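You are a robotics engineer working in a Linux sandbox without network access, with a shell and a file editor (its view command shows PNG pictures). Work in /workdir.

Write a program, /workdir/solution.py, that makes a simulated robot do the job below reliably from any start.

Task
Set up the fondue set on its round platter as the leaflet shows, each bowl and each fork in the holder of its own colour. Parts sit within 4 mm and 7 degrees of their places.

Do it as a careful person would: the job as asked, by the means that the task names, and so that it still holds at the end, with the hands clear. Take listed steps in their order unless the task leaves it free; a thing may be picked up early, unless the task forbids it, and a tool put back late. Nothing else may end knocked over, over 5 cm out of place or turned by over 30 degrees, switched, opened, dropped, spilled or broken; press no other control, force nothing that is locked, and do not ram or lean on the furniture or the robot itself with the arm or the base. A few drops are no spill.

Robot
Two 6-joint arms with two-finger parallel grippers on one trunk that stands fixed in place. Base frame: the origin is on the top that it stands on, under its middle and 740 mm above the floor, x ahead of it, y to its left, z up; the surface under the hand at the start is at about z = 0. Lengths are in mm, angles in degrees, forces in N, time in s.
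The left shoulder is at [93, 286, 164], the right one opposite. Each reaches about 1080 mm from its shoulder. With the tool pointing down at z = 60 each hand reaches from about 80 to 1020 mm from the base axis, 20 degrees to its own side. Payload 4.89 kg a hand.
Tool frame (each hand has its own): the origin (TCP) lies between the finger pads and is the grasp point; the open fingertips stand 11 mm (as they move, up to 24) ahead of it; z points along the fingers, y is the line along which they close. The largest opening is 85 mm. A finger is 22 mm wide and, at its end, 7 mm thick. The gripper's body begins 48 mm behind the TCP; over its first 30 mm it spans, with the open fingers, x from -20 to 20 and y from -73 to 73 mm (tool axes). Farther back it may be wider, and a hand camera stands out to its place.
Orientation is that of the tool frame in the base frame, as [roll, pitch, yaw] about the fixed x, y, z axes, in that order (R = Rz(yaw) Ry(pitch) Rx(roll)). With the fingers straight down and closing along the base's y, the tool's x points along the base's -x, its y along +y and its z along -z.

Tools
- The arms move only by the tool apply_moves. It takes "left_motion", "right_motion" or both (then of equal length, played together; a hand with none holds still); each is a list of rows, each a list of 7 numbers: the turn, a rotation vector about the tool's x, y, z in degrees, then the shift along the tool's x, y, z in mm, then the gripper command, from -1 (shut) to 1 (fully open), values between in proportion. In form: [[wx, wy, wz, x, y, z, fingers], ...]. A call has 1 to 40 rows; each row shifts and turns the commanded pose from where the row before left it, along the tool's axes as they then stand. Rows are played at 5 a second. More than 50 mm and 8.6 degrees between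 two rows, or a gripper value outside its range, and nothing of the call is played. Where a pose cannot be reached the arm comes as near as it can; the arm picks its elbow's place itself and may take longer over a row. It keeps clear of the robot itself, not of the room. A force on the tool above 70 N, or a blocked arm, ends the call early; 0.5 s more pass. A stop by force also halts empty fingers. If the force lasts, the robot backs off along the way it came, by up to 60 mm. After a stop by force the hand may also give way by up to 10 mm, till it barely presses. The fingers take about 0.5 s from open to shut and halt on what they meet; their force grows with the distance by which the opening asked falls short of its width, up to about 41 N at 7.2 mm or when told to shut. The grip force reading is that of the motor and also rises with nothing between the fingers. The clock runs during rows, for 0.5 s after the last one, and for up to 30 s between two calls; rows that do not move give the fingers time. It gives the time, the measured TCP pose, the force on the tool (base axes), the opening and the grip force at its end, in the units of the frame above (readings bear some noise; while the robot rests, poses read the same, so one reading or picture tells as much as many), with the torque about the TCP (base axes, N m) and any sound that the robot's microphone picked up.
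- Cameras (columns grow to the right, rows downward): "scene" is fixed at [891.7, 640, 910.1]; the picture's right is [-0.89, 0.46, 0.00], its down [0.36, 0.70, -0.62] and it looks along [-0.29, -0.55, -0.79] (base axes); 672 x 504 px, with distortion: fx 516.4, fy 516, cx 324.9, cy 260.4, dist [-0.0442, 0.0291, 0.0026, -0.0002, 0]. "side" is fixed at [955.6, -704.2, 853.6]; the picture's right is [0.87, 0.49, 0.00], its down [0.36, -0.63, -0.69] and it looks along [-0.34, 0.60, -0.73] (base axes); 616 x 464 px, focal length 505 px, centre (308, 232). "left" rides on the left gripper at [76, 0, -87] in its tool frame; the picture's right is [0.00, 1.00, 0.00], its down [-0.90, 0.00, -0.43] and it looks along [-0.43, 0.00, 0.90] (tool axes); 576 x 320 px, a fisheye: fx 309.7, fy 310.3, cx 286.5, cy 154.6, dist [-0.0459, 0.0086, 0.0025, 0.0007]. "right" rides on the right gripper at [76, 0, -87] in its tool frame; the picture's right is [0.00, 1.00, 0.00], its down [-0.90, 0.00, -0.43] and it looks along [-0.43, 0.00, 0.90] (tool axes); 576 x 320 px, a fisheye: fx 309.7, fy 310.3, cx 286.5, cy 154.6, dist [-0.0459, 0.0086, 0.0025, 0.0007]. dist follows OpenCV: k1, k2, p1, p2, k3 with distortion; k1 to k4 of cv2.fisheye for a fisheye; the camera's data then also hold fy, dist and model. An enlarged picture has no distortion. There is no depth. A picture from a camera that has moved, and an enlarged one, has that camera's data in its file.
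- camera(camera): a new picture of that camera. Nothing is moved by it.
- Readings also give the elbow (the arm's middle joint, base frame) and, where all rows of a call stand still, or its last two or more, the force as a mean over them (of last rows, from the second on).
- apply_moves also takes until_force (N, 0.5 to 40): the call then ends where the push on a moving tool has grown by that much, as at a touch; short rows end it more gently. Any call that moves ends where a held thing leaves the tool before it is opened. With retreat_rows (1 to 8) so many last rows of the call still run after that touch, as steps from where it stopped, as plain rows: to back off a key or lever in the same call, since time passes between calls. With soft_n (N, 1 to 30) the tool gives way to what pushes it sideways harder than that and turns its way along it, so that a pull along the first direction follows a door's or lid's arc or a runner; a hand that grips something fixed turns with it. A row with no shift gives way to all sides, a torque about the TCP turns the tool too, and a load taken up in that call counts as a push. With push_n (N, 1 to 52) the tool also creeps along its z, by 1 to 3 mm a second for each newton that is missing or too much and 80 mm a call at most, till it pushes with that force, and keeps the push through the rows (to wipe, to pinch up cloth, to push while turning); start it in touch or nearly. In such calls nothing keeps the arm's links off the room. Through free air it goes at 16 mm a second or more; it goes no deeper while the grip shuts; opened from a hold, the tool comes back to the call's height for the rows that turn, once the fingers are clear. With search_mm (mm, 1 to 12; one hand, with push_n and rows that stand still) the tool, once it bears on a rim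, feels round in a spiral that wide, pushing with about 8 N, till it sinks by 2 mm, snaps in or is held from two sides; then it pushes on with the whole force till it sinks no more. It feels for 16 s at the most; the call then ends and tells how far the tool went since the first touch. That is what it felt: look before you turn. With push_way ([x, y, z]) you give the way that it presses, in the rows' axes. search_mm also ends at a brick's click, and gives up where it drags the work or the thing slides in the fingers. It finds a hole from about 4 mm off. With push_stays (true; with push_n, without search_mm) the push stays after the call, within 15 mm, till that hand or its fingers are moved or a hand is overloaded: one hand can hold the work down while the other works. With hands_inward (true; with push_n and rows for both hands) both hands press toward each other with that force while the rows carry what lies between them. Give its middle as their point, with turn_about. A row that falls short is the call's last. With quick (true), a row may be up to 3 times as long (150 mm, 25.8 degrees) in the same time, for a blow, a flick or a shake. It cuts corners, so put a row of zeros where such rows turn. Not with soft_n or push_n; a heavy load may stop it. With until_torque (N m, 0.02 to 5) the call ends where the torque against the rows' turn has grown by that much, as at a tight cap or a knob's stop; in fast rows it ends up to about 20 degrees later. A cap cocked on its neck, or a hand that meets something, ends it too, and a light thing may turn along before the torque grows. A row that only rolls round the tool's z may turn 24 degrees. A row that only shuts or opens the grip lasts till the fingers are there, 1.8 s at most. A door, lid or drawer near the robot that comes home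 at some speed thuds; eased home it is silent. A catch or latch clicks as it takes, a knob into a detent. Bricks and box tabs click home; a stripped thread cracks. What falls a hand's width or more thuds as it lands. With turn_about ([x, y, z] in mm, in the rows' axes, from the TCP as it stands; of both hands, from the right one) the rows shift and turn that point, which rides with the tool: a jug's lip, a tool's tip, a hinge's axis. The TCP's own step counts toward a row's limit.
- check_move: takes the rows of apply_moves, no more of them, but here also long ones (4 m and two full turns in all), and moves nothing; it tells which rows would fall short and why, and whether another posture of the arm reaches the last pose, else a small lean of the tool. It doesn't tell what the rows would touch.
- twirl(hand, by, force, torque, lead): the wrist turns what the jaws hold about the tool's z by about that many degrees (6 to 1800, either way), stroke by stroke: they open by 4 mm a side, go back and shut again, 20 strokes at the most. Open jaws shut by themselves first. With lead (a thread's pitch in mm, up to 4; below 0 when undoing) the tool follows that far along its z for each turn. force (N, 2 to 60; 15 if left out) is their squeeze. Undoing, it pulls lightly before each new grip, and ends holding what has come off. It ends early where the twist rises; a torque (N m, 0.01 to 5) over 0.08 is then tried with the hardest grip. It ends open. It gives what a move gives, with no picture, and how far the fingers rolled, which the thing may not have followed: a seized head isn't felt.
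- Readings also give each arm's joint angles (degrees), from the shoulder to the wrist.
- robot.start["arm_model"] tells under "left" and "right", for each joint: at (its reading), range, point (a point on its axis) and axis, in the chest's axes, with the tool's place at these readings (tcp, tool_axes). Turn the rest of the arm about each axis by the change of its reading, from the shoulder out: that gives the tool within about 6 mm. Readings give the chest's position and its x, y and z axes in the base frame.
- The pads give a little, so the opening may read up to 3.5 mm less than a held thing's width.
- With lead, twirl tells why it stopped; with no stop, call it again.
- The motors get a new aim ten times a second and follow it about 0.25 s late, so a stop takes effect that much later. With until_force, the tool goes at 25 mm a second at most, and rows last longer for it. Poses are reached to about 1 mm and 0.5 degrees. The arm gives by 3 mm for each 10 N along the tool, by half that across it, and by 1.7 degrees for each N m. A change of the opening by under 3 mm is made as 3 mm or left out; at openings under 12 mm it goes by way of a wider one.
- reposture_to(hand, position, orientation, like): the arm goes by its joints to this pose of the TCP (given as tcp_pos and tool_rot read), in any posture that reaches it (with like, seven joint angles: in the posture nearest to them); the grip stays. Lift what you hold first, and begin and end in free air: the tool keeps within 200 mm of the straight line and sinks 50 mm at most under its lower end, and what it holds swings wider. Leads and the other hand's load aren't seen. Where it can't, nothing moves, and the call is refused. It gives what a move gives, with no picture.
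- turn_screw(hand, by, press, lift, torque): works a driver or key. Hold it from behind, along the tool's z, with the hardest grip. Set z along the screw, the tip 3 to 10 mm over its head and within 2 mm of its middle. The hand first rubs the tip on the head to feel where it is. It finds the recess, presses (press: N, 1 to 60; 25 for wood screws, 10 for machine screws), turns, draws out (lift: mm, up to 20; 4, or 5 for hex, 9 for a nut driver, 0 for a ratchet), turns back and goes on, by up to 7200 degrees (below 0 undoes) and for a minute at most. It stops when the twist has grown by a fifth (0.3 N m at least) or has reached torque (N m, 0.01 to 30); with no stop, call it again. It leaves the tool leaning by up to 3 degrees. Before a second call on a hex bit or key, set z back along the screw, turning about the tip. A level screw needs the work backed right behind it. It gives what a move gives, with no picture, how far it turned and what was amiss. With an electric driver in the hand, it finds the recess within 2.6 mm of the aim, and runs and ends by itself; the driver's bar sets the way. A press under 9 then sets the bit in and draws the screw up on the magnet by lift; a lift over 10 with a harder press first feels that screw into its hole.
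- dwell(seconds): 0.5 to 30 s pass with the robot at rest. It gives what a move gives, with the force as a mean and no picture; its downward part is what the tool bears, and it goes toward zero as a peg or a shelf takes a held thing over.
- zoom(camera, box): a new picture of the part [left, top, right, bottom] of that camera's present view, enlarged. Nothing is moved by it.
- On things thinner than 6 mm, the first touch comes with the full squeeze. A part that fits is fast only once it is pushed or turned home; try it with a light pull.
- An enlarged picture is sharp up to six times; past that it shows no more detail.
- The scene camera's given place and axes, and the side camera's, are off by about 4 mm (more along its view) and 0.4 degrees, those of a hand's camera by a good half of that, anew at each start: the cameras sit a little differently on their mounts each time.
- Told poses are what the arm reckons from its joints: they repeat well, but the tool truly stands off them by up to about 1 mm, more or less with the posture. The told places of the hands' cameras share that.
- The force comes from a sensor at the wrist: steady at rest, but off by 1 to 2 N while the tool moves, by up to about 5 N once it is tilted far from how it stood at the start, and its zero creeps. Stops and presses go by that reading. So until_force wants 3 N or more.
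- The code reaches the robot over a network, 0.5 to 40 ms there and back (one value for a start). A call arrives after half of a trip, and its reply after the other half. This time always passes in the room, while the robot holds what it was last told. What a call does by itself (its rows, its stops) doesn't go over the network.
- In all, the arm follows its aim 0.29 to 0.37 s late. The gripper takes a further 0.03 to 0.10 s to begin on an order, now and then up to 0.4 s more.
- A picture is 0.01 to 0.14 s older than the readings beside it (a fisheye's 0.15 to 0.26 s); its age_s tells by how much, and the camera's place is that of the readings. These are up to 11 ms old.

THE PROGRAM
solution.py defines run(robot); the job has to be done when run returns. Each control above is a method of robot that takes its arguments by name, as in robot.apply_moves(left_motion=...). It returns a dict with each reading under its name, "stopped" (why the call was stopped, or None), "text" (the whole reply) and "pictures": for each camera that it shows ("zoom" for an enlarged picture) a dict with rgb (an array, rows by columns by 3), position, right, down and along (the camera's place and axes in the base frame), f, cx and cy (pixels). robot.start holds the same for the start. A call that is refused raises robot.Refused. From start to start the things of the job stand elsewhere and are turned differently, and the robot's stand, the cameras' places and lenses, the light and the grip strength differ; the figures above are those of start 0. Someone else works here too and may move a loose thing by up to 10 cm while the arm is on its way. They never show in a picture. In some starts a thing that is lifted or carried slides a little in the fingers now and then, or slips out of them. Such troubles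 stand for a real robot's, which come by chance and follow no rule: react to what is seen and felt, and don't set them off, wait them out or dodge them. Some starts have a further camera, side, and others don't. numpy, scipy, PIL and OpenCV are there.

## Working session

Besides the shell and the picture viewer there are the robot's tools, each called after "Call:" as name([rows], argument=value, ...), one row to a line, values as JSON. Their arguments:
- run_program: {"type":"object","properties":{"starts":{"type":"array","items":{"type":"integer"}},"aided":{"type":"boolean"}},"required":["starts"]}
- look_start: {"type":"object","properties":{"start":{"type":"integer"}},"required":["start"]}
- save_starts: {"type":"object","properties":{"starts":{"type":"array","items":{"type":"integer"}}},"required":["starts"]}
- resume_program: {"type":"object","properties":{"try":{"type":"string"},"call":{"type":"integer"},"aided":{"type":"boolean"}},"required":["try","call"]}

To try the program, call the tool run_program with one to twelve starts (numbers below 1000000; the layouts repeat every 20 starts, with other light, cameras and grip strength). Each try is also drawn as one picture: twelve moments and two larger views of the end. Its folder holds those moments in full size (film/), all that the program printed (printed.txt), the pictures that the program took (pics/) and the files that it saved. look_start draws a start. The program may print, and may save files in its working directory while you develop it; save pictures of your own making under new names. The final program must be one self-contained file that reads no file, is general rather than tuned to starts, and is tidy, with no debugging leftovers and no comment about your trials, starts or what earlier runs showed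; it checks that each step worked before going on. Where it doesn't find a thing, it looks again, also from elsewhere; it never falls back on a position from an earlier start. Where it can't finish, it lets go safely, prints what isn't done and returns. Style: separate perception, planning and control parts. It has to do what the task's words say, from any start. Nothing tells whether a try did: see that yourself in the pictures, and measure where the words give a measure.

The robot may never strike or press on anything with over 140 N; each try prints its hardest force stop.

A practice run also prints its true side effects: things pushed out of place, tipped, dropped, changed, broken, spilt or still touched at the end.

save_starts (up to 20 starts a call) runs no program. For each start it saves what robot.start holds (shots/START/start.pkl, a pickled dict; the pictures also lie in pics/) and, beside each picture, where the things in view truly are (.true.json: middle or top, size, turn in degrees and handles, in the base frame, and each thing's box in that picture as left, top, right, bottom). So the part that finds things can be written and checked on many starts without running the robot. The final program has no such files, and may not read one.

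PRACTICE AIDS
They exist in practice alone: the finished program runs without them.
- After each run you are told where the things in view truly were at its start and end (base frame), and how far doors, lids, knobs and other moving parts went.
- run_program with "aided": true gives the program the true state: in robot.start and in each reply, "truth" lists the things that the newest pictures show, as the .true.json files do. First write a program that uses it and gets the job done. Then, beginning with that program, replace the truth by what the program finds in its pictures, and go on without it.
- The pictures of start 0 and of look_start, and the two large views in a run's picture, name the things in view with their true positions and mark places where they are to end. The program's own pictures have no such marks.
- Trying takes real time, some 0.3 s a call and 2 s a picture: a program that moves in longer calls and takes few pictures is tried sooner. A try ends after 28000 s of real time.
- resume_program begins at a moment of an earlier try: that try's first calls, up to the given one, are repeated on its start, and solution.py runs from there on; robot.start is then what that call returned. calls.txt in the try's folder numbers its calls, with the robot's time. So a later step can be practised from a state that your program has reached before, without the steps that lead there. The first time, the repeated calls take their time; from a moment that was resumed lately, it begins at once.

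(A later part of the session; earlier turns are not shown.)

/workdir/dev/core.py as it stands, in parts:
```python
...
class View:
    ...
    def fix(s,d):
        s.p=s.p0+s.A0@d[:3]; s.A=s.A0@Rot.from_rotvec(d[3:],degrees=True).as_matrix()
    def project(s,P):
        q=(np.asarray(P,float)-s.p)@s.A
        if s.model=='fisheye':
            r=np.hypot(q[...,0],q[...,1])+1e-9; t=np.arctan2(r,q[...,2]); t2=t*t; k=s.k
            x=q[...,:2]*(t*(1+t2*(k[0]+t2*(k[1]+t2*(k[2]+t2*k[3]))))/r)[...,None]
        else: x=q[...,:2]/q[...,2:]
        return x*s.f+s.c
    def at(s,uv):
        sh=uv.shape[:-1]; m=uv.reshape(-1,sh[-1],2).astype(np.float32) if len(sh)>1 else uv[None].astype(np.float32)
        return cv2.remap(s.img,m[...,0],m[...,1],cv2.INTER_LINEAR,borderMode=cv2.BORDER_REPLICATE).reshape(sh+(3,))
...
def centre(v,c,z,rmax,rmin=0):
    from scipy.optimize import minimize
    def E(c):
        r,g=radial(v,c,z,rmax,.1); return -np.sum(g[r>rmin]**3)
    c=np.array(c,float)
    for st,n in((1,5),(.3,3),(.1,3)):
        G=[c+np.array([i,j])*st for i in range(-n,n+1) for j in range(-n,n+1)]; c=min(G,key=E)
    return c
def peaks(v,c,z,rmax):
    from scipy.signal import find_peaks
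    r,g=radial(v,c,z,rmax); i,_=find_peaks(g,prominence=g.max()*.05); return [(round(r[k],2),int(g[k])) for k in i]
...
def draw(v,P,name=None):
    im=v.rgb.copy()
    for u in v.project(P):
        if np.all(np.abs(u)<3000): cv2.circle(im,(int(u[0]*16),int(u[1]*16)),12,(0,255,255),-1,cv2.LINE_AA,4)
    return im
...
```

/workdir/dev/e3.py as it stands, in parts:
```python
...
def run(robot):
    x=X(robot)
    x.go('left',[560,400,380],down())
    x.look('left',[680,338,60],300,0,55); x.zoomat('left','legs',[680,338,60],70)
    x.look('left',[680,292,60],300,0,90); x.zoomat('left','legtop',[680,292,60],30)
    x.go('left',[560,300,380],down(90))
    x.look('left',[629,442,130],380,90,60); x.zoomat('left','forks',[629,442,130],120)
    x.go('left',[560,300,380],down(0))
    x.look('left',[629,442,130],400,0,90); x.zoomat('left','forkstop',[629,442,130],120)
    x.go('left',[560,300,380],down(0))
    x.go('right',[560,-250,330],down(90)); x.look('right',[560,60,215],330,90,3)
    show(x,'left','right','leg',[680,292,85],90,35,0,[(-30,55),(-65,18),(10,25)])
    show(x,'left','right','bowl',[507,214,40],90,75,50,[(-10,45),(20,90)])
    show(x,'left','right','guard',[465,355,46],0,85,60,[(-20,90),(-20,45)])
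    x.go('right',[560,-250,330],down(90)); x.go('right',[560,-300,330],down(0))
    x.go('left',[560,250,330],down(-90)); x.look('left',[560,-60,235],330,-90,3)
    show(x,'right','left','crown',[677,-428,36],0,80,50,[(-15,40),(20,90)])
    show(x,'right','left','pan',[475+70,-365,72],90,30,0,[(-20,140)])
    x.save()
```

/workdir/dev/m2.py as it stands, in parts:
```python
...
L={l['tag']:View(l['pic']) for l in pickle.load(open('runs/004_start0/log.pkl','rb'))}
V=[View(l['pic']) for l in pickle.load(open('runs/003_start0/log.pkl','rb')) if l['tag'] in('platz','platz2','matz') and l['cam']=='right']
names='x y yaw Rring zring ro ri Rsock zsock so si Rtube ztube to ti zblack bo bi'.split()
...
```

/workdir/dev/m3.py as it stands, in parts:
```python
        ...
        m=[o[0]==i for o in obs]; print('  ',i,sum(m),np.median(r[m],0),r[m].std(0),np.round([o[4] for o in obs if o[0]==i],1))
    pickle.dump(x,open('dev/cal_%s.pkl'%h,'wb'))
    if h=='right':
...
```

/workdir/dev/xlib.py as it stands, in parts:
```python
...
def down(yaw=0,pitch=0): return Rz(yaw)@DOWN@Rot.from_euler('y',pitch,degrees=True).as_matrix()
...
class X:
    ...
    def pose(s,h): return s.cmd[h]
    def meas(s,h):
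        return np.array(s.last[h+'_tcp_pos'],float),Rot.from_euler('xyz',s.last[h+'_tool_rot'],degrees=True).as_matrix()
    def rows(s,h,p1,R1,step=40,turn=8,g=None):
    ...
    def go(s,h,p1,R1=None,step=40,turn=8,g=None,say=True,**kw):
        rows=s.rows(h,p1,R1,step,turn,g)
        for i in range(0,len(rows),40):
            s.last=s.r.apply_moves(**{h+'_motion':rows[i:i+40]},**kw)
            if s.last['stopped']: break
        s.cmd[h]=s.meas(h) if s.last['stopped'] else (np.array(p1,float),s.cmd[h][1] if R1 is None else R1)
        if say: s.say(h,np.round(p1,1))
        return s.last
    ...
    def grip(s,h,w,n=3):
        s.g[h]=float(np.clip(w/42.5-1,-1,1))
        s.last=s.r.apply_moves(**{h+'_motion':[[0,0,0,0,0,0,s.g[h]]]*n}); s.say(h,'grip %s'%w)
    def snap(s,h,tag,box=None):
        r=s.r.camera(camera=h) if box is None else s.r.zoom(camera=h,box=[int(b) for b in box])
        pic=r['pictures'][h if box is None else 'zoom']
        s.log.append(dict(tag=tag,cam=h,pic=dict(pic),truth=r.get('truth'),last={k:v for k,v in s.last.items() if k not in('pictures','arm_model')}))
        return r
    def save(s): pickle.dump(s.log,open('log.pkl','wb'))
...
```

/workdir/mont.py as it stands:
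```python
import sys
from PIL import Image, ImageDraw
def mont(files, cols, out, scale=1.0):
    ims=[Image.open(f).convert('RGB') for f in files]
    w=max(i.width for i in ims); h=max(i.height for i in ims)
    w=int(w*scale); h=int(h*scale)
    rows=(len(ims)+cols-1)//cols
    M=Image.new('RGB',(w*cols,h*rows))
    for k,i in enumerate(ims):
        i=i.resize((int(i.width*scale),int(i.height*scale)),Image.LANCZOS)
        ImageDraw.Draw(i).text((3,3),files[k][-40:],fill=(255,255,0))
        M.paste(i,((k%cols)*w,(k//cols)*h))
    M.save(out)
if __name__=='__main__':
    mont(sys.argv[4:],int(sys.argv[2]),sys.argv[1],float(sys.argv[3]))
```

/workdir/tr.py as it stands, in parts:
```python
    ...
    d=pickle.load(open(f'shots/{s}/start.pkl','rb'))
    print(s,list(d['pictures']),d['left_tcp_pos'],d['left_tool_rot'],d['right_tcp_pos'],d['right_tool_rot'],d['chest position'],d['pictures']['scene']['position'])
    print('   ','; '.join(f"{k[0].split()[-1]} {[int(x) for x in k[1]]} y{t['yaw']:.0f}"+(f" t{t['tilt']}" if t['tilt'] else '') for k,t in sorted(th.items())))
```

View /workdir/v/a.png

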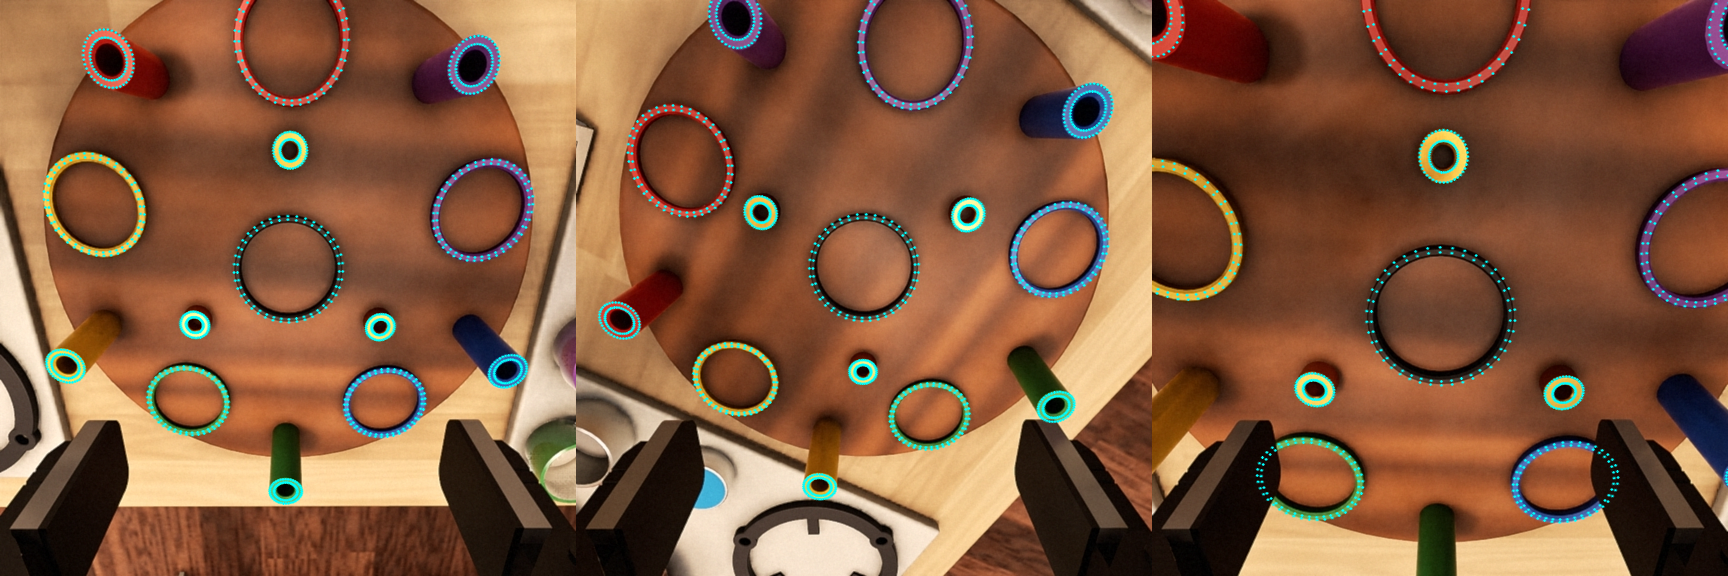

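```bash
cd /workdir
cat > dev/m4.py <<'EOF'
import pickle,sys; sys.path.insert(0,'dev'); from core import *
L={l['tag']:l for l in pickle.load(open('runs/005_start0/log.pkl','rb'))}
cal={h:pickle.load(open('dev/cal_%s.pkl'%h,'rb'))[10:] for h in('left','right')}
def side(tag,xr,zr,k,dy=0,gs=5):
    l=L[tag]; v=View(l['pic']); v.fix(cal[l['cam']]); h='left' if l['cam']=='right' else 'right'; T=np.array(l['last'][h+'_tcp_pos'])
    xs=np.arange(xr[0],xr[1],1/k); zs=np.arange(zr[1],zr[0],-1/k)
    P=np.stack(np.broadcast_arrays(T[0]+xs[None],T[1]+dy,T[2]+zs[:,None]),-1); im=np.clip(255*(v.at(v.project(P))/255)**.6,0,255).astype(np.uint8).copy()
    o=im.copy()
    for g in range(-200,200,gs):
        u=int((g-xr[0])*k); w=int((zr[1]-g)*k); cv2.line(o,(u,0),(u,2000),(0,255,255),1); cv2.line(o,(0,w),(2000,w),(0,255,255),1)
    im=cv2.addWeighted(im,.7,o,.3,0)
    for g in range(-200,200,gs*2):
        u=int((g-xr[0])*k); w=int((zr[1]-g)*k); cv2.putText(im,str(g),(u-6,10),0,.35,(0,0,255)); cv2.putText(im,str(g),(0,w+3),0,.35,(0,0,255))
    return im
ims=[side('leg_-30',(-25,25),(-80,25),6),side('bowl_-10',(-45,45),(-40,25),7),side('crown_-15',(-38,38),(-35,5),8),side('guard_-20',(-45,45),(-45,0),6),side('pan_-20',(-170,30),(-75,30),4,gs=10)]
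del L['guard_-20']; L2=[l for l in pickle.load(open('runs/005_start0/log.pkl','rb')) if l['tag']=='guard_-20'][0]; L['g']=L2; ims[3]=side('g',(-85,85),(-45,0),6)
M=np.zeros((1060,1850,3),np.uint8)
for im,(x,y) in zip(ims,((0,0),(310,0),(950,0),(820,640),(0,635))): M[y:y+im.shape[0],x:x+im.shape[1]]=im
cv2.imwrite('v/a.png',M[...,::-1])
EOF
python3 dev/m4.py
```

```text
(no output)
```

View /workdir/v/a.png

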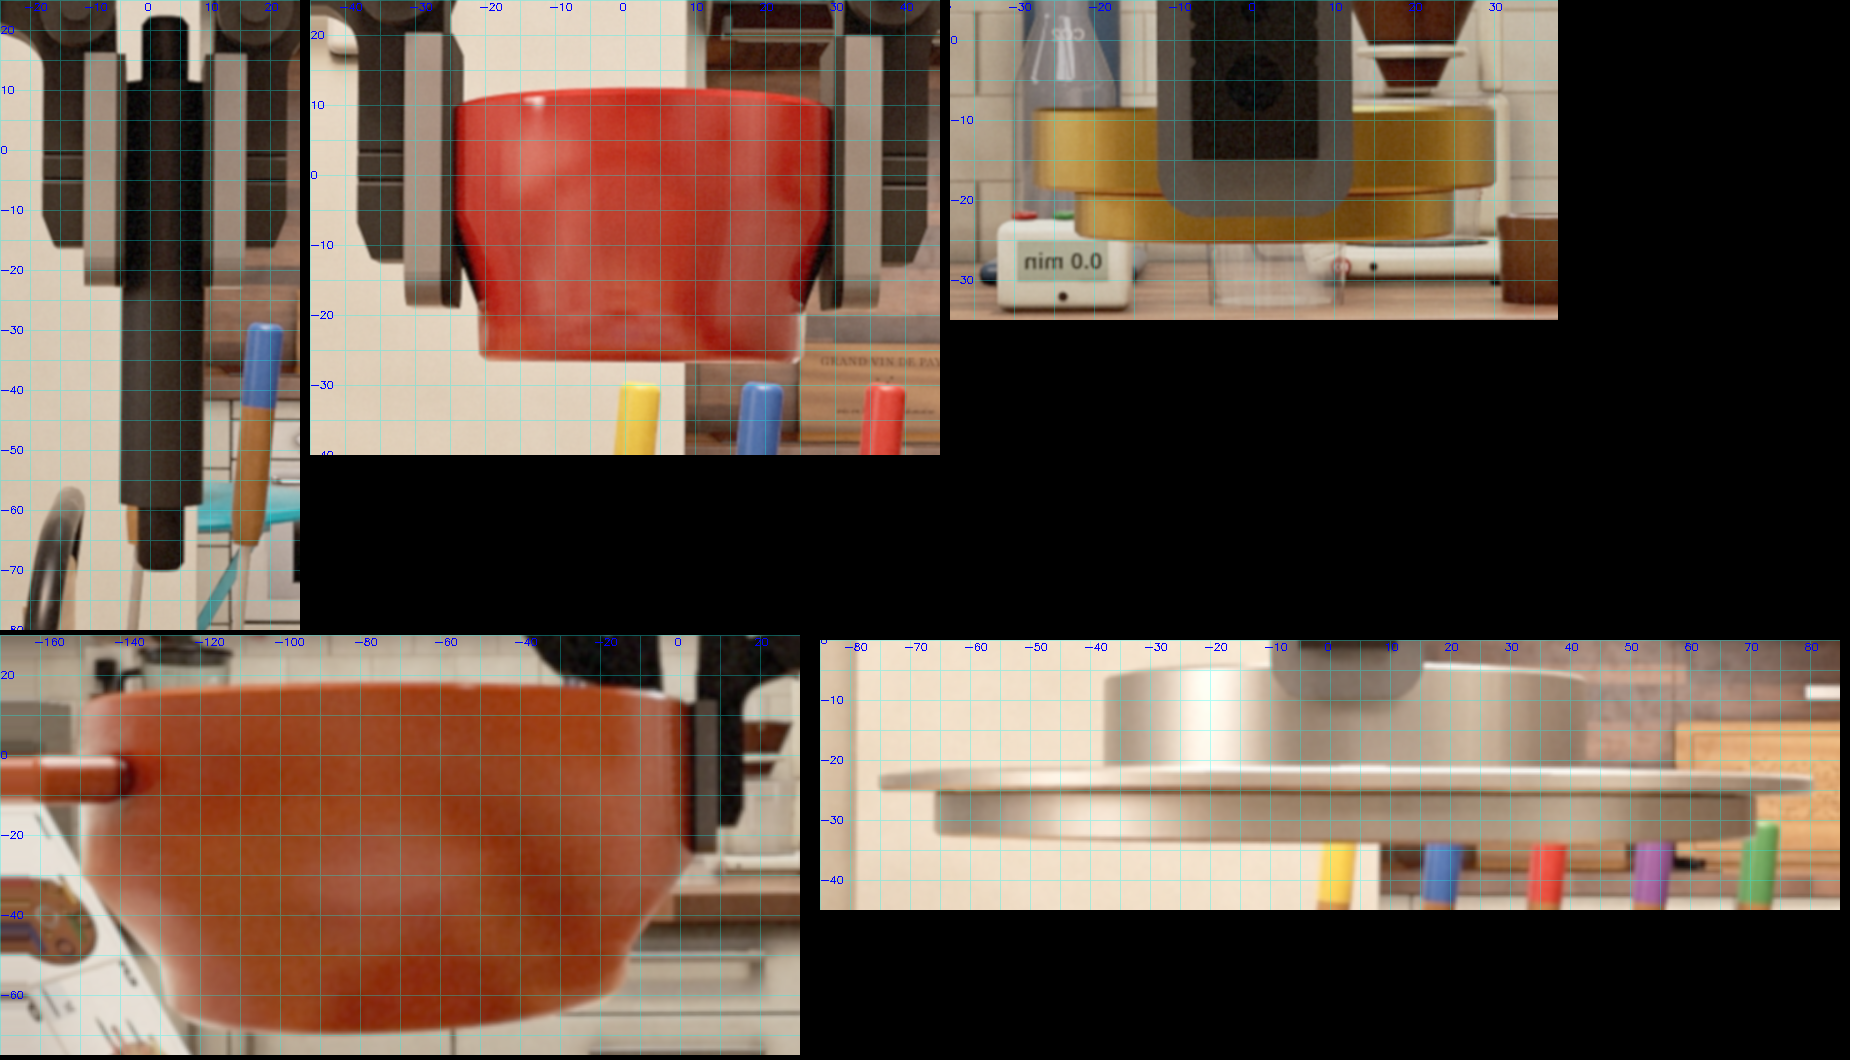

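```bash
cd /workdir
cat > dev/e5.py <<'EOF'
exec(open('/dev/null').read())
def weigh(x,h,tag):
    r=x.r.dwell(seconds=1.5); print('   weigh',tag,r[h+'_force'],r[h+'_moment'],r[h+'_grip_width'],r[h+'_grip_force'])
def run(robot):
    x=X(robot); h='left'
    x.go('left',[560,400,380],down(),say=False)
    x.go('right',[560,-250,330],down(90),say=False); x.look('right',[560,60,215],330,90,3)
    x.grip(h,35); x.go(h,[637,442,260],down(0),say=False); x.go(h,[637,442,212],step=10,say=False); x.grip(h,0,4)
    x.go(h,[644,442,300],step=10,say=False); weigh(x,h,'fork'); x.go(h,[644,442,400],say=False)
    H=np.array([575,60,390.]); x.go(h,H,say=False); x.still(h)
    x.zoomat('right','fork_a',H+[-17,0,-190],30); x.zoomat('right','fork_all',H+[0,0,-100],130); x.snap(h,'own',[206,20,366,320]); x.zoomat(h,'owntip',H+[-17,0,-190],20)
    x.go(h,H,down(-90),say=False); x.still(h); x.zoomat('right','fork_b',H+[0,17,-190],30)
    x.go(h,[560,60,300],down(0),say=False); x.still(h); x.zoomat('right','hand',[560,60,370],130)
    x.go(h,[560,400,420],down(0),say=False)
    h='right'
    x.go(h,[560,-250,330],down(90),say=False); x.go(h,[560,-300,330],down(0),say=False)
    x.look(h,[400,-220,20],480,0,90); x.snap(h,'leaf',[106,0,466,320])
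    x.go(h,[560,-300,330],down(0),say=False); x.grip(h,35)
    P=np.array([635,-255-67,37.5]); x.go(h,P+[0,0,40],say=False); weigh(x,h,'empty'); x.go(h,P,step=8); x.grip(h,0,4); x.go(h,P+[0,0,30],step=8); weigh(x,h,'ring')
    x.go(h,[560,-200,260],say=False); x.still(h); x.snap(h,'ring_own'); x.snap(h,'ring_ownz',[256,0,576,320])
    x.go(h,[560,-200,400],down(0,0),say=False)
    x.go(h,[560,-200,400],down(0)@Rot.from_euler('x',50,degrees=True).as_matrix(),say=False); x.still(h); weigh(x,h,'tilted')
    p,R=x.pose(h); x.zoomat('scene','under',p+R@[0,67,20],90)
    x.save()
EOF
sed -i 1d dev/e5.py; cat dev/xlib.py dev/e5.py > solution.py
```

```text
(no output)
```

Call:
run_program(starts=[0], aided=true)

```text
start 0: the program ran to its end; ended at 68 s after 46 calls; force stops 0; side effects: fo trivet is still touched; fo fork red is still touched; picture: runs/007_start0/film.png
truly, at the start (base frame, mm): fondue platter middle [537.0, 6.0, 41.0], turned 89.0 degrees; burner cup middle [423.0, -208.0, 29.0], turned 90.0 degrees; fuel gel tin middle [510.0, -205.0, 23.0], turned 90.0 degrees; burner crown middle [677.0, -428.0, 20.0], turned 150.0 degrees; trivet leg middle [680.0, 292.0, 59.0], turned 90.0 degrees; trivet leg middle [680.0, 338.0, 59.0], turned 90.0 degrees; trivet leg middle [680.0, 384.0, 59.0], turned 90.0 degrees; trivet ring middle [633.0, -255.0, 17.0], turned 90.0 degrees; fondue pan middle [475.0, -365.0, 48.0], turned 135.0 degrees; splash guard middle [465.0, 355.0, 25.0], turned 90.0 degrees; sauce bowl middle [507.0, 214.0, 30.0], turned 90.0 degrees; fondue fork middle [629.0, 442.0, 119.0], turned 90.0 degrees; sauce bowl middle [614.0, 351.0, 30.0], turned -41.0 degrees; fondue fork middle [553.0, 442.0, 119.0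], turned 90.0 degrees; sauce bowl middle [680.0, 214.0, 30.0], turned 90.0 degrees; fondue fork middle [705.0, 442.0, 119.0], turned 90.0 degrees
truly, at the end (base frame, mm): fondue platter middle [537.0, 6.0, 41.0], turned 89.0 degrees; burner cup middle [423.0, -208.0, 29.0], turned 90.0 degrees; fuel gel tin middle [510.0, -205.0, 23.0], turned 90.0 degrees; burner crown middle [677.0, -428.0, 20.0], turned 150.0 degrees; trivet leg middle [680.0, 292.0, 59.0], turned 90.0 degrees; trivet leg middle [680.0, 338.0, 59.0], turned 90.0 degrees; trivet leg middle [680.0, 384.0, 59.0], turned 90.0 degrees; trivet ring middle [558.0, -174.0, 336.0], turned 90.0 degrees; fondue pan middle [475.0, -365.0, 48.0], turned 135.0 degrees; splash guard middle [465.0, 355.0, 25.0], turned 90.0 degrees; sauce bowl middle [507.0, 214.0, 30.0], turned 90.0 degrees; fondue fork middle [551.0, 400.0, 328.0], turned 95.0 degrees; sauce bowl middle [614.0, 351.0, 30.0], turned -41.0 degrees; fondue fork middle [553.0, 442.0, 119.0], turned 90.0 degrees; sauce bowl middle [680.0, 214.0, 30.0], turned 90.0 degrees; fondue fork middle [705.0, 442.0, 119.0], turned 90.0 degrees
left grip 35 -> [559.6, 399.9, 380.2] [-179.9, 0.0, 180.0] F [-0.4, 0.0, -0.2] M [-0.02, -0.04, 0.0] w 35.5 0.1 t 9.6 None []
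left grip 0 -> [636.6, 441.8, 212.4] [-180.0, 0.0, 180.0] F [-0.1, 0.1, 1.5] M [0.0, -0.05, 0.01] w 12.6 41.5 t 14.4 None []
   weigh fork [-0.5, 0.0, -0.7] [-0.02, -0.07, -0.01] 12.6 41.0
right grip 35 -> [560.2, -300.3, 330.8] [-179.8, 0.1, 179.9] F [-0.8, -0.2, -0.1] M [0.03, -0.1, 0.02] w 34.8 0.1 t 47.3 None []
   weigh empty [-0.8, -0.2, 0.4] [0.02, -0.09, 0.02] 34.8 0.0
right [ 635.  -322.    37.5] -> [634.7, -321.6, 37.8] [-179.8, 0.0, 179.9] F [0.0, 0.0, 0.2] M [0.0, 0.01, 0.01] w 34.8 0.1 t 53.0 None []
right grip 0 -> [634.7, -321.6, 37.7] [-179.8, 0.1, 179.9] F [0.2, -0.1, 0.6] M [-0.06, -0.17, -0.02] w 14.8 40.5 t 54.7 None []
right [ 635.  -322.    67.5] -> [635.2, -321.3, 67.7] [-179.9, -0.1, 179.9] F [-0.5, -0.2, -3.4] M [-0.17, -0.07, -0.02] w 14.8 40.6 t 56.2 None []
   weigh ring [-0.6, -0.1, -2.9] [-0.18, -0.09, -0.01] 14.8 40.5
   weigh tilted [-0.7, -1.3, -3.9] [-0.14, -0.03, 0.15] 14.8 40.6
```

```bash
cd /workdir; P=runs/007_start0/pics; F=($(ls $P/*.png | tail -n +5)); python3 mont.py v/a.png 5 0.68 ${F[@]}
```

```text
(no output)
```

View /workdir/v/a.png

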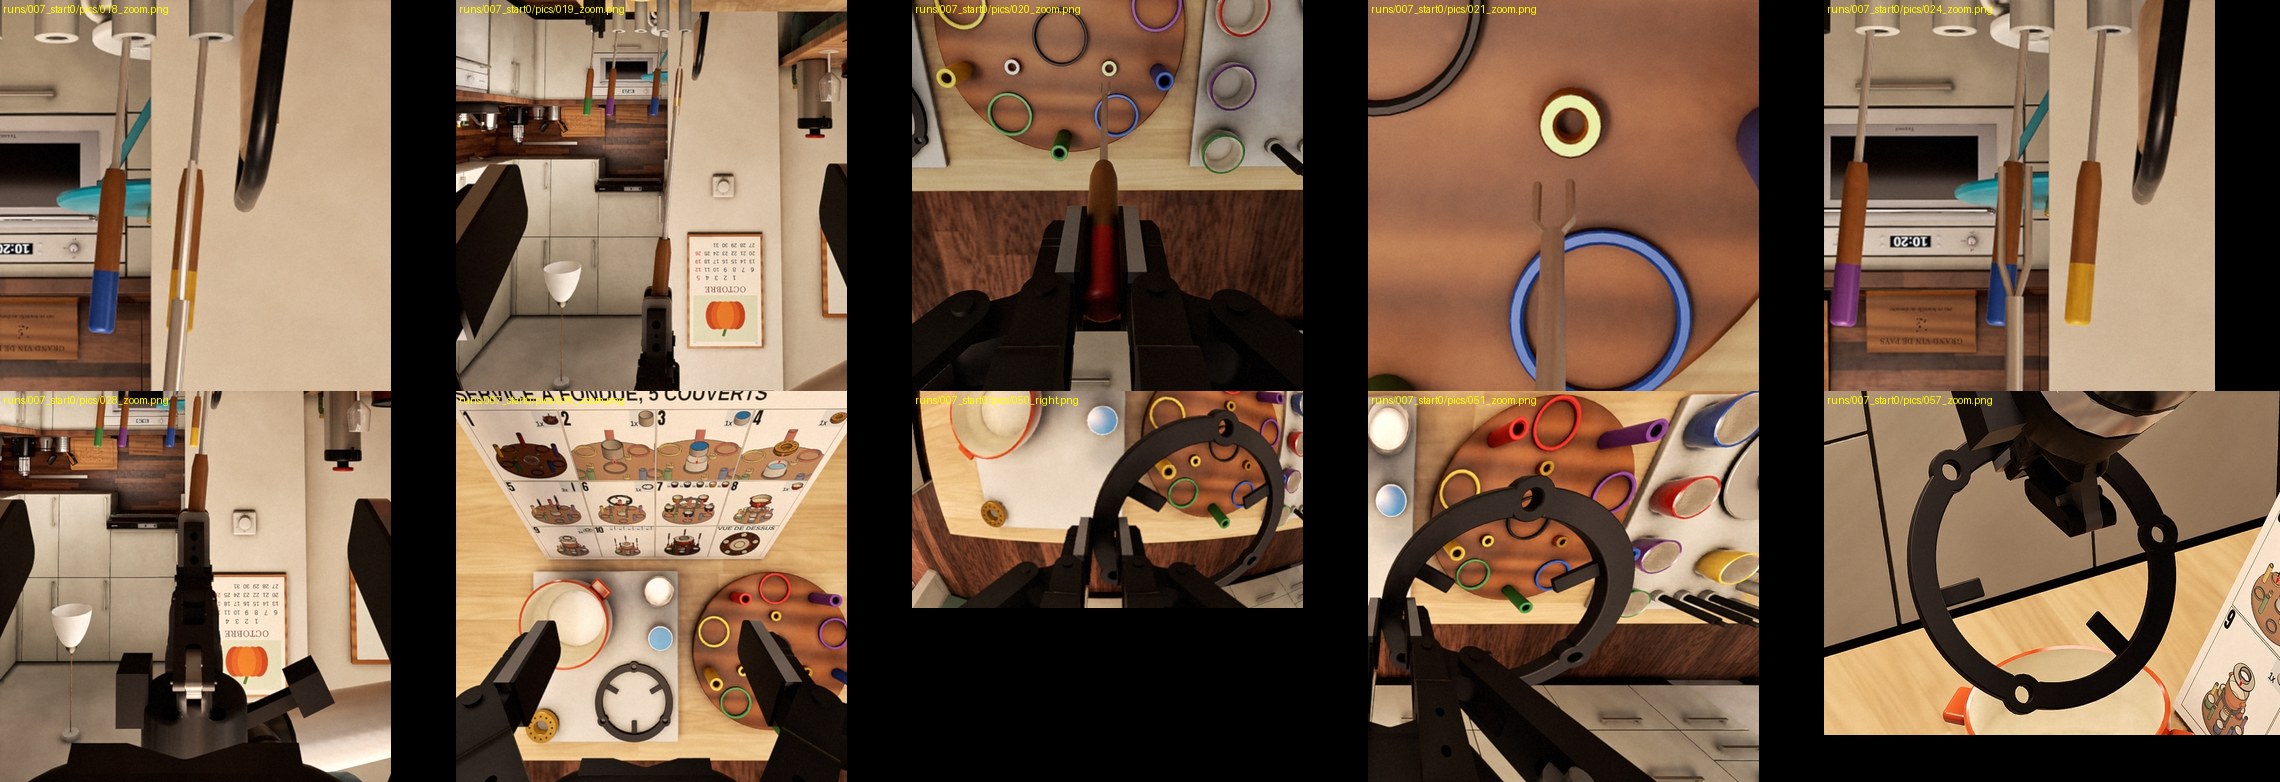

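```bash
cd /workdir; cat > dev/m5.py <<'EOF'
import pickle,sys; sys.path.insert(0,'dev'); from core import *
np.set_printoptions(precision=1,suppress=True,linewidth=160)
L={l['tag']:l for r in('004','005','007') for l in pickle.load(open('runs/%s_start0/log.pkl'%r,'rb'))}
cal={h:pickle.load(open('dev/cal_%s.pkl'%h,'rb'))[10:] for h in('left','right')}
def V(tag):
    v=View(L[tag]['pic']); v.fix(cal[L[tag]['cam']]); return v
def grid(v,O,ex,ey,xr,zr,k,gs=5):
    xs=np.arange(xr[0],xr[1],1/k); zs=np.arange(zr[1],zr[0],-1/k)
    P=np.array(O,float)+xs[None,:,None]*np.array(ex)+zs[:,None,None]*np.array(ey); im=np.clip(255*(v.at(v.project(P))/255)**.6,0,255).astype(np.uint8).copy()
    o=im.copy()
    for g in range(-300,300,gs):
        u=int((g-xr[0])*k); w=int((zr[1]-g)*k); cv2.line(o,(u,0),(u,2000),(0,255,255),1); cv2.line(o,(0,w),(2000,w),(0,255,255),1)
    im=cv2.addWeighted(im,.7,o,.3,0)
    for g in range(-300,300,gs*2):
        u=int((g-xr[0])*k); w=int((zr[1]-g)*k); cv2.putText(im,str(g),(u-6,10),0,.35,(0,0,255)); cv2.putText(im,str(g),(0,w+3),0,.35,(0,0,255))
    return im
T=lambda t:np.array(L[t]['last']['left_tcp_pos'])
ims=[grid(V('fork_all'),T('fork_all'),[1,0,0],[0,0,1],(-35,20),(-210,20),4,10),grid(V('fork_b'),T('fork_b')+[0,17,0],[1,0,0],[0,0,1],(-10,14),(-205,-160),9),
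 grid(V('hand'),T('hand'),[1,0,0],[0,0,1],(-115,80),(-30,190),2.2,10),grid(V('trivet_top'),[636.2,-255.1,21],[1,0,0],[0,1,0],(-82,80),(-20,20),6),
 grid(V('pan_top'),[476.5,-365.5,72],[-.7071,.7071,0],[-.7071,-.7071,0],(60,100),(-25,25),6),grid(V('forks'),[629,442,0],[1,0,0],[0,0,1],(-25,25),(0,240),3.8,10)]
M=np.zeros((930,1700,3),np.uint8)
for im,(x,y) in zip(ims,((0,0),(230,0),(460,0),(230,500),(900,0),(1250,0))): M[y:y+im.shape[0],x:x+im.shape[1]]=im
cv2.imwrite('v/a.png',M[...,::-1])
f=lambda p:[(float(a),b) for a,b in p]
v=V('forkstop'); c=centre(v,[614,351],47,30,22); print('bowl',c,f(peaks(v,c,47,32)))
l=[l for l in pickle.load(open('runs/003_start0/log.pkl','rb')) if l['cam']=='left'][-1]; v=View(l['pic']); v.fix(cal['left'])
c=centre(v,[467,355],38,44,30); print('guard',c,f(peaks(v,c,38,50))); c=centre(v,[467,355],22,80,70); print(c,f(peaks(v,c,22,85))[-3:])
v=V('trivet_top'); c=centre(v,[568,-255],21,12); print('eye',c,f(peaks(v,c,21,13)))
v=V('crown_top'); r=np.arange(15,28,.1); a=np.radians(np.arange(360)); I=v.at(v.project(np.stack([678+r[None]*np.cos(a)[:,None],-428.3+r[None]*np.sin(a)[:,None],np.full((360,len(r)),28)],-1))).mean((0,2)); print('dots',r[I<I.max()-8][[0,-1]])
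v=V('legtop'); c=centre(v,[680,292],105,5); print('leg',c,f(peaks(v,c,105,8)))
v=V('leaf'); k=1/.68
for u in((539-456,558-391),(765-456,558-391)): print(v.hit(np.array(u)*k,1))
print(v.p); pickle.dump(v,open('dev/leafv.pkl','wb'))
EOF
python3 dev/m5.py
```

```text
bowl [614.  351.6] [(16.35, 5), (24.65, 41), (27.5, 47)]
guard [465.3 356.5] [(28.15, 13), (31.45, 13), (37.15, 71), (37.3, 71), (37.7, 58), (39.25, 21)]
[465.3 356.5] [(42.25, 15), (75.35, 45), (78.25, 11)]
eye [ 568.9 -254.5] [(4.0, 130), (5.8, 37), (11.05, 157)]
dots [18.9 23.3]
leg [685.9 288.9] []
[ 358.5 -442.6    1. ]
[362.3   0.9   1. ]
[ 399.9 -218.4  498.2]
```

View /workdir/v/a.png

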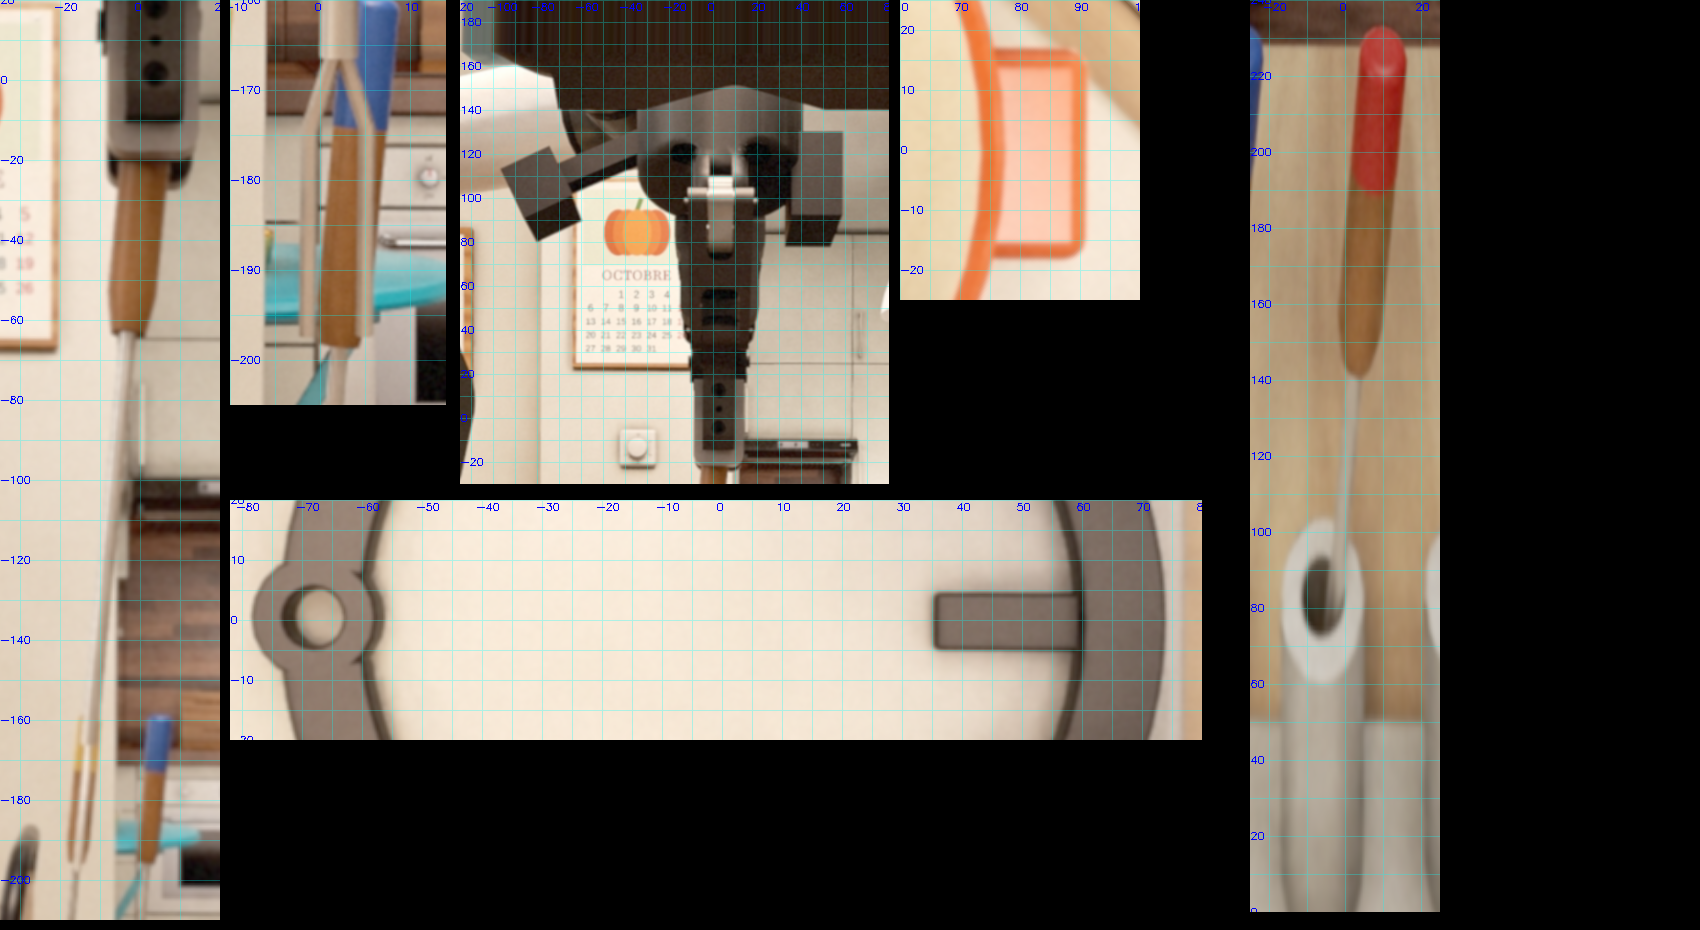

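```bash
cd /workdir
cat > dev/m6.py <<'EOF'
import pickle,sys; sys.path.insert(0,'dev'); from core import *
np.set_printoptions(precision=1,suppress=True,linewidth=160)
P=[l for l in __import__('json').load(open('runs/002_start0/pics/001_zoom.json')).items()]
import json
def V(f):
    d=json.load(open(f+'.json')); d['rgb']=cv2.imread(f+'.png')[...,::-1]; return View(d)
a=V('runs/002_start0/pics/001_zoom'); b=V('runs/002_start0/pics/002_zoom')
def tri(ua,ub):
    A=np.zeros((3,3)); B=np.zeros(3)
    for v,u in((a,ua),(b,ub)):
        d=v.hit(np.array(u,float),0)-v.p; d/=np.linalg.norm(d); M=np.eye(3)-np.outer(d,d); A+=M; B+=M@v.p
    return np.linalg.solve(A,B)
C=[tri((3,230),(934-672,16)),tri((311,14),(1176-672,234)),tri((441,225),(1004-672,495))]; print(C)
C.append(C[0]+C[2]-C[1]); E=np.concatenate([np.linspace(C[i],C[(i+1)%4],25) for i in range(4)])
ims=[]
for s in range(1,20):
    d=pickle.load(open('shots/%d/start.pkl'%s,'rb'))['pictures']
    k='scene' if d['scene']['position'][1]<0 else 'side'; v=View(d[k]); im=draw(v,E); u=v.project(E).mean(0).astype(int)
    im=cv2.copyMakeBorder(im,150,150,150,150,0); ims.append(im[u[1]:u[1]+300,u[0]:u[0]+300])
ims.append(ims[0]*0)
cv2.imwrite('v/a.png',np.vstack([np.hstack(ims[i:i+5]) for i in range(0,20,5)])[...,::-1])
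EOF
python3 dev/m6.py
```

```text
[array([ 213. , -429. ,  266.1]), array([215.4, -10.6, 264.1]), array([361.7, -10.1,  -3. ])]
```

View /workdir/v/a.png

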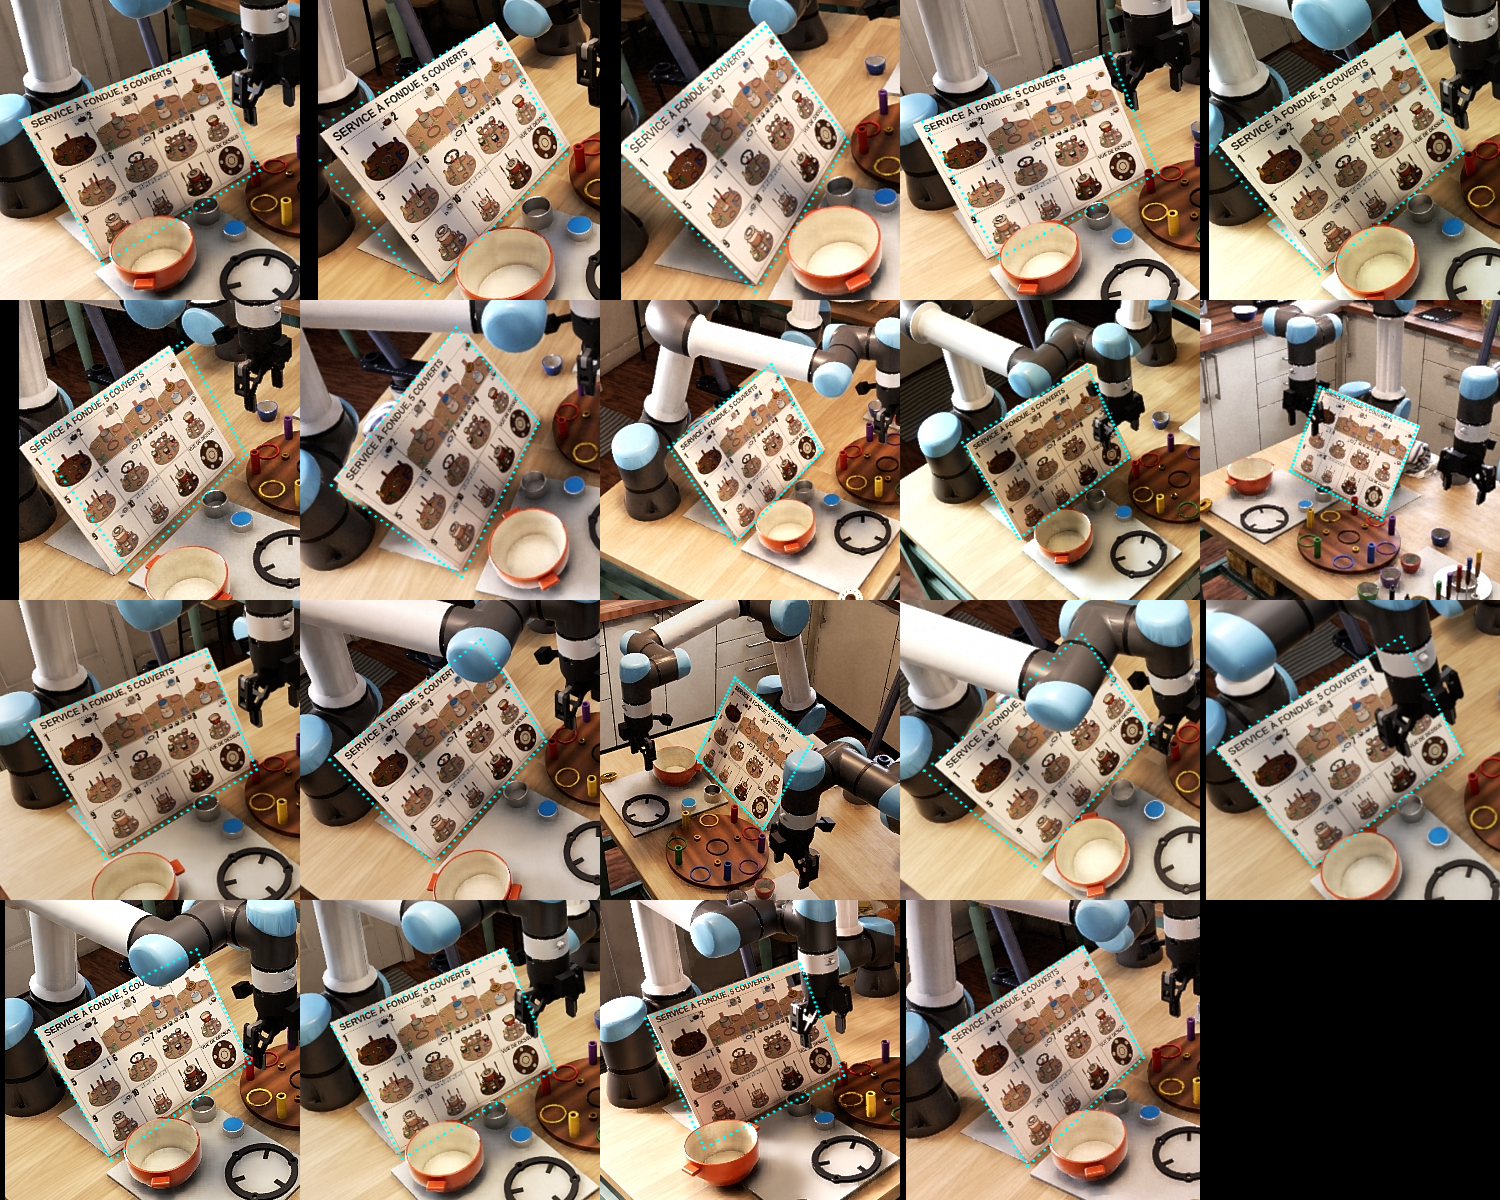

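```bash
cd /workdir
python3 - <<'EOF'
import pickle,numpy as np
from scipy.spatial.transform import Rotation as Rot
np.set_printoptions(precision=2,suppress=True,linewidth=160)
for s in range(20):
    d=pickle.load(open(f'shots/{s}/start.pkl','rb')); o=[]
    for h in('left','right'):
        p=d['pictures'][h]; R=Rot.from_euler('xyz',d[h+'_tool_rot'],degrees=True).as_matrix()
        o.append(f"{R.T@(p['position']-d[h+'_tcp_pos'])} {R.T@p['along']} f{p['f']} c{p['cx']},{p['cy']} {p['rgb'].shape[:2]} {p.get('model')}")
    print(s,o[0],'|',o[1][:42])
EOF
python3 mont.py v/a.png 5 0.66 shots/{0,1,2,3,4,5,6,7,8,9,10,11,12,13,14,15,16,17,18,19}/pics/000_right.png
```

```text
0 [ 75.5   0.7 -87.3] [-0.43 -0.    0.9 ] f309.7 c286.5,154.6 (320, 576) fisheye | [ 74.7   -1.05 -87.5 ] [-0.43 -0.    0.9 ]
1 [ 74.75   0.3  -87.83] [-0.43 -0.    0.9 ] f309.7 c286.5,154.6 (320, 576) fisheye | [ 75.35  -1.95 -87.94] [-0.43 -0.    0.9 ]
2 [ 75.   -0.8 -87.7] [-0.43  0.    0.9 ] f309.7 c286.5,154.6 (320, 576) fisheye | [ 77.1  -1.4 -88.3] [-0.43  0.    0.9 ] f3
3 [ 75.9    0.67 -87.3 ] [-0.43 -0.    0.9 ] f309.7 c286.5,154.6 (320, 576) fisheye | [ 74.3   0.1 -87.6] [-0.43  0.    0.9 ] f3
4 [ 75.8  -0.9 -87.3] [-0.43  0.    0.9 ] f309.7 c286.5,154.6 (320, 576) fisheye | [ 77.65   0.5  -88.44] [-0.43  0.    0.9 ]
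5 [ 75.75  -0.61 -87.33] [-0.43  0.    0.9 ] f309.7 c286.5,154.6 (320, 576) fisheye | [ 77.35  -0.3  -87.64] [-0.43  0.    0.9 ]
6 [ 74.6   0.2 -87.4] [-0.43  0.    0.9 ] f309.7 c286.5,154.6 (320, 576) fisheye | [ 75.4   -1.55 -88.1 ] [-0.43 -0.    0.9 ]
7 [ 75.3   0.9 -87.7] [-0.43 -0.    0.9 ] f309.7 c286.5,154.6 (320, 576) fisheye | [ 74.    -0.98 -88.3 ] [-0.43 -0.    0.9 ]
8 [ 76.6  -0.2 -87.8] [-0.43  0.    0.9 ] f309.7 c286.5,154.6 (320, 576) fisheye | [ 75.9   1.8 -88.1] [-0.43  0.    0.9 ] f3
9 [ 75.     0.77 -87.6 ] [-0.43 -0.    0.9 ] f309.7 c286.5,154.6 (320, 576) fisheye | [ 74.2  -1.2 -88.1] [-0.43  0.    0.9 ] f3
10 [ 76.5   0.5 -87.6] [-0.43 -0.    0.9 ] f309.7 c286.5,154.6 (320, 576) fisheye | [ 74.4    1.05 -88.  ] [-0.43 -0.    0.9 ]
11 [ 76.3  -0.2 -87.2] [-0.43  0.    0.9 ] f309.7 c286.5,154.6 (320, 576) fisheye | [ 76.5    1.75 -88.  ] [-0.43  0.    0.9 ]
12 [ 75.8  -1.  -87.7] [-0.43 -0.    0.9 ] f309.7 c286.5,154.6 (320, 576) fisheye | [ 77.2    0.05 -88.  ] [-0.43 -0.    0.9 ]
13 [ 76.55   0.2  -87.23] [-0.43 -0.    0.9 ] f309.7 c286.5,154.6 (320, 576) fisheye | [ 75.    1.5 -88. ] [-0.43 -0.    0.9 ] f3
14 [ 76.45   0.   -87.47] [-0.43 -0.    0.9 ] f309.7 c286.5,154.6 (320, 576) fisheye | [ 75.8   1.8 -88.1] [-0.43 -0.    0.9 ] f3
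15 [ 75.4   0.6 -87.5] [-0.43  0.    0.9 ] f309.7 c286.5,154.6 (320, 576) fisheye | [ 74.4   -0.94 -87.8 ] [-0.43 -0.    0.9 ]
16 [ 74.9  -0.7 -86.8] [-0.43  0.    0.9 ] f309.7 c286.5,154.6 (320, 576) fisheye | [ 76.9  -0.9 -88. ] [-0.43  0.    0.9 ] f3
17 [ 75.8  -1.  -87.4] [-0.43 -0.    0.9 ] f309.7 c286.5,154.6 (320, 576) fisheye | [ 76.85   0.05 -87.83] [-0.43 -0.    0.9 ]
18 [ 76.   -1.  -87.5] [-0.43 -0.    0.9 ] f309.7 c286.5,154.6 (320, 576) fisheye | [ 77.6    0.65 -87.9 ] [-0.43 -0.    0.9 ]
19 [ 75.75  -0.5  -87.27] [-0.43 -0.    0.9 ] f309.7 c286.5,154.6 (320, 576) fisheye | [ 76.85  -0.15 -88.03] [-0.43 -0.    0.9 ]
```

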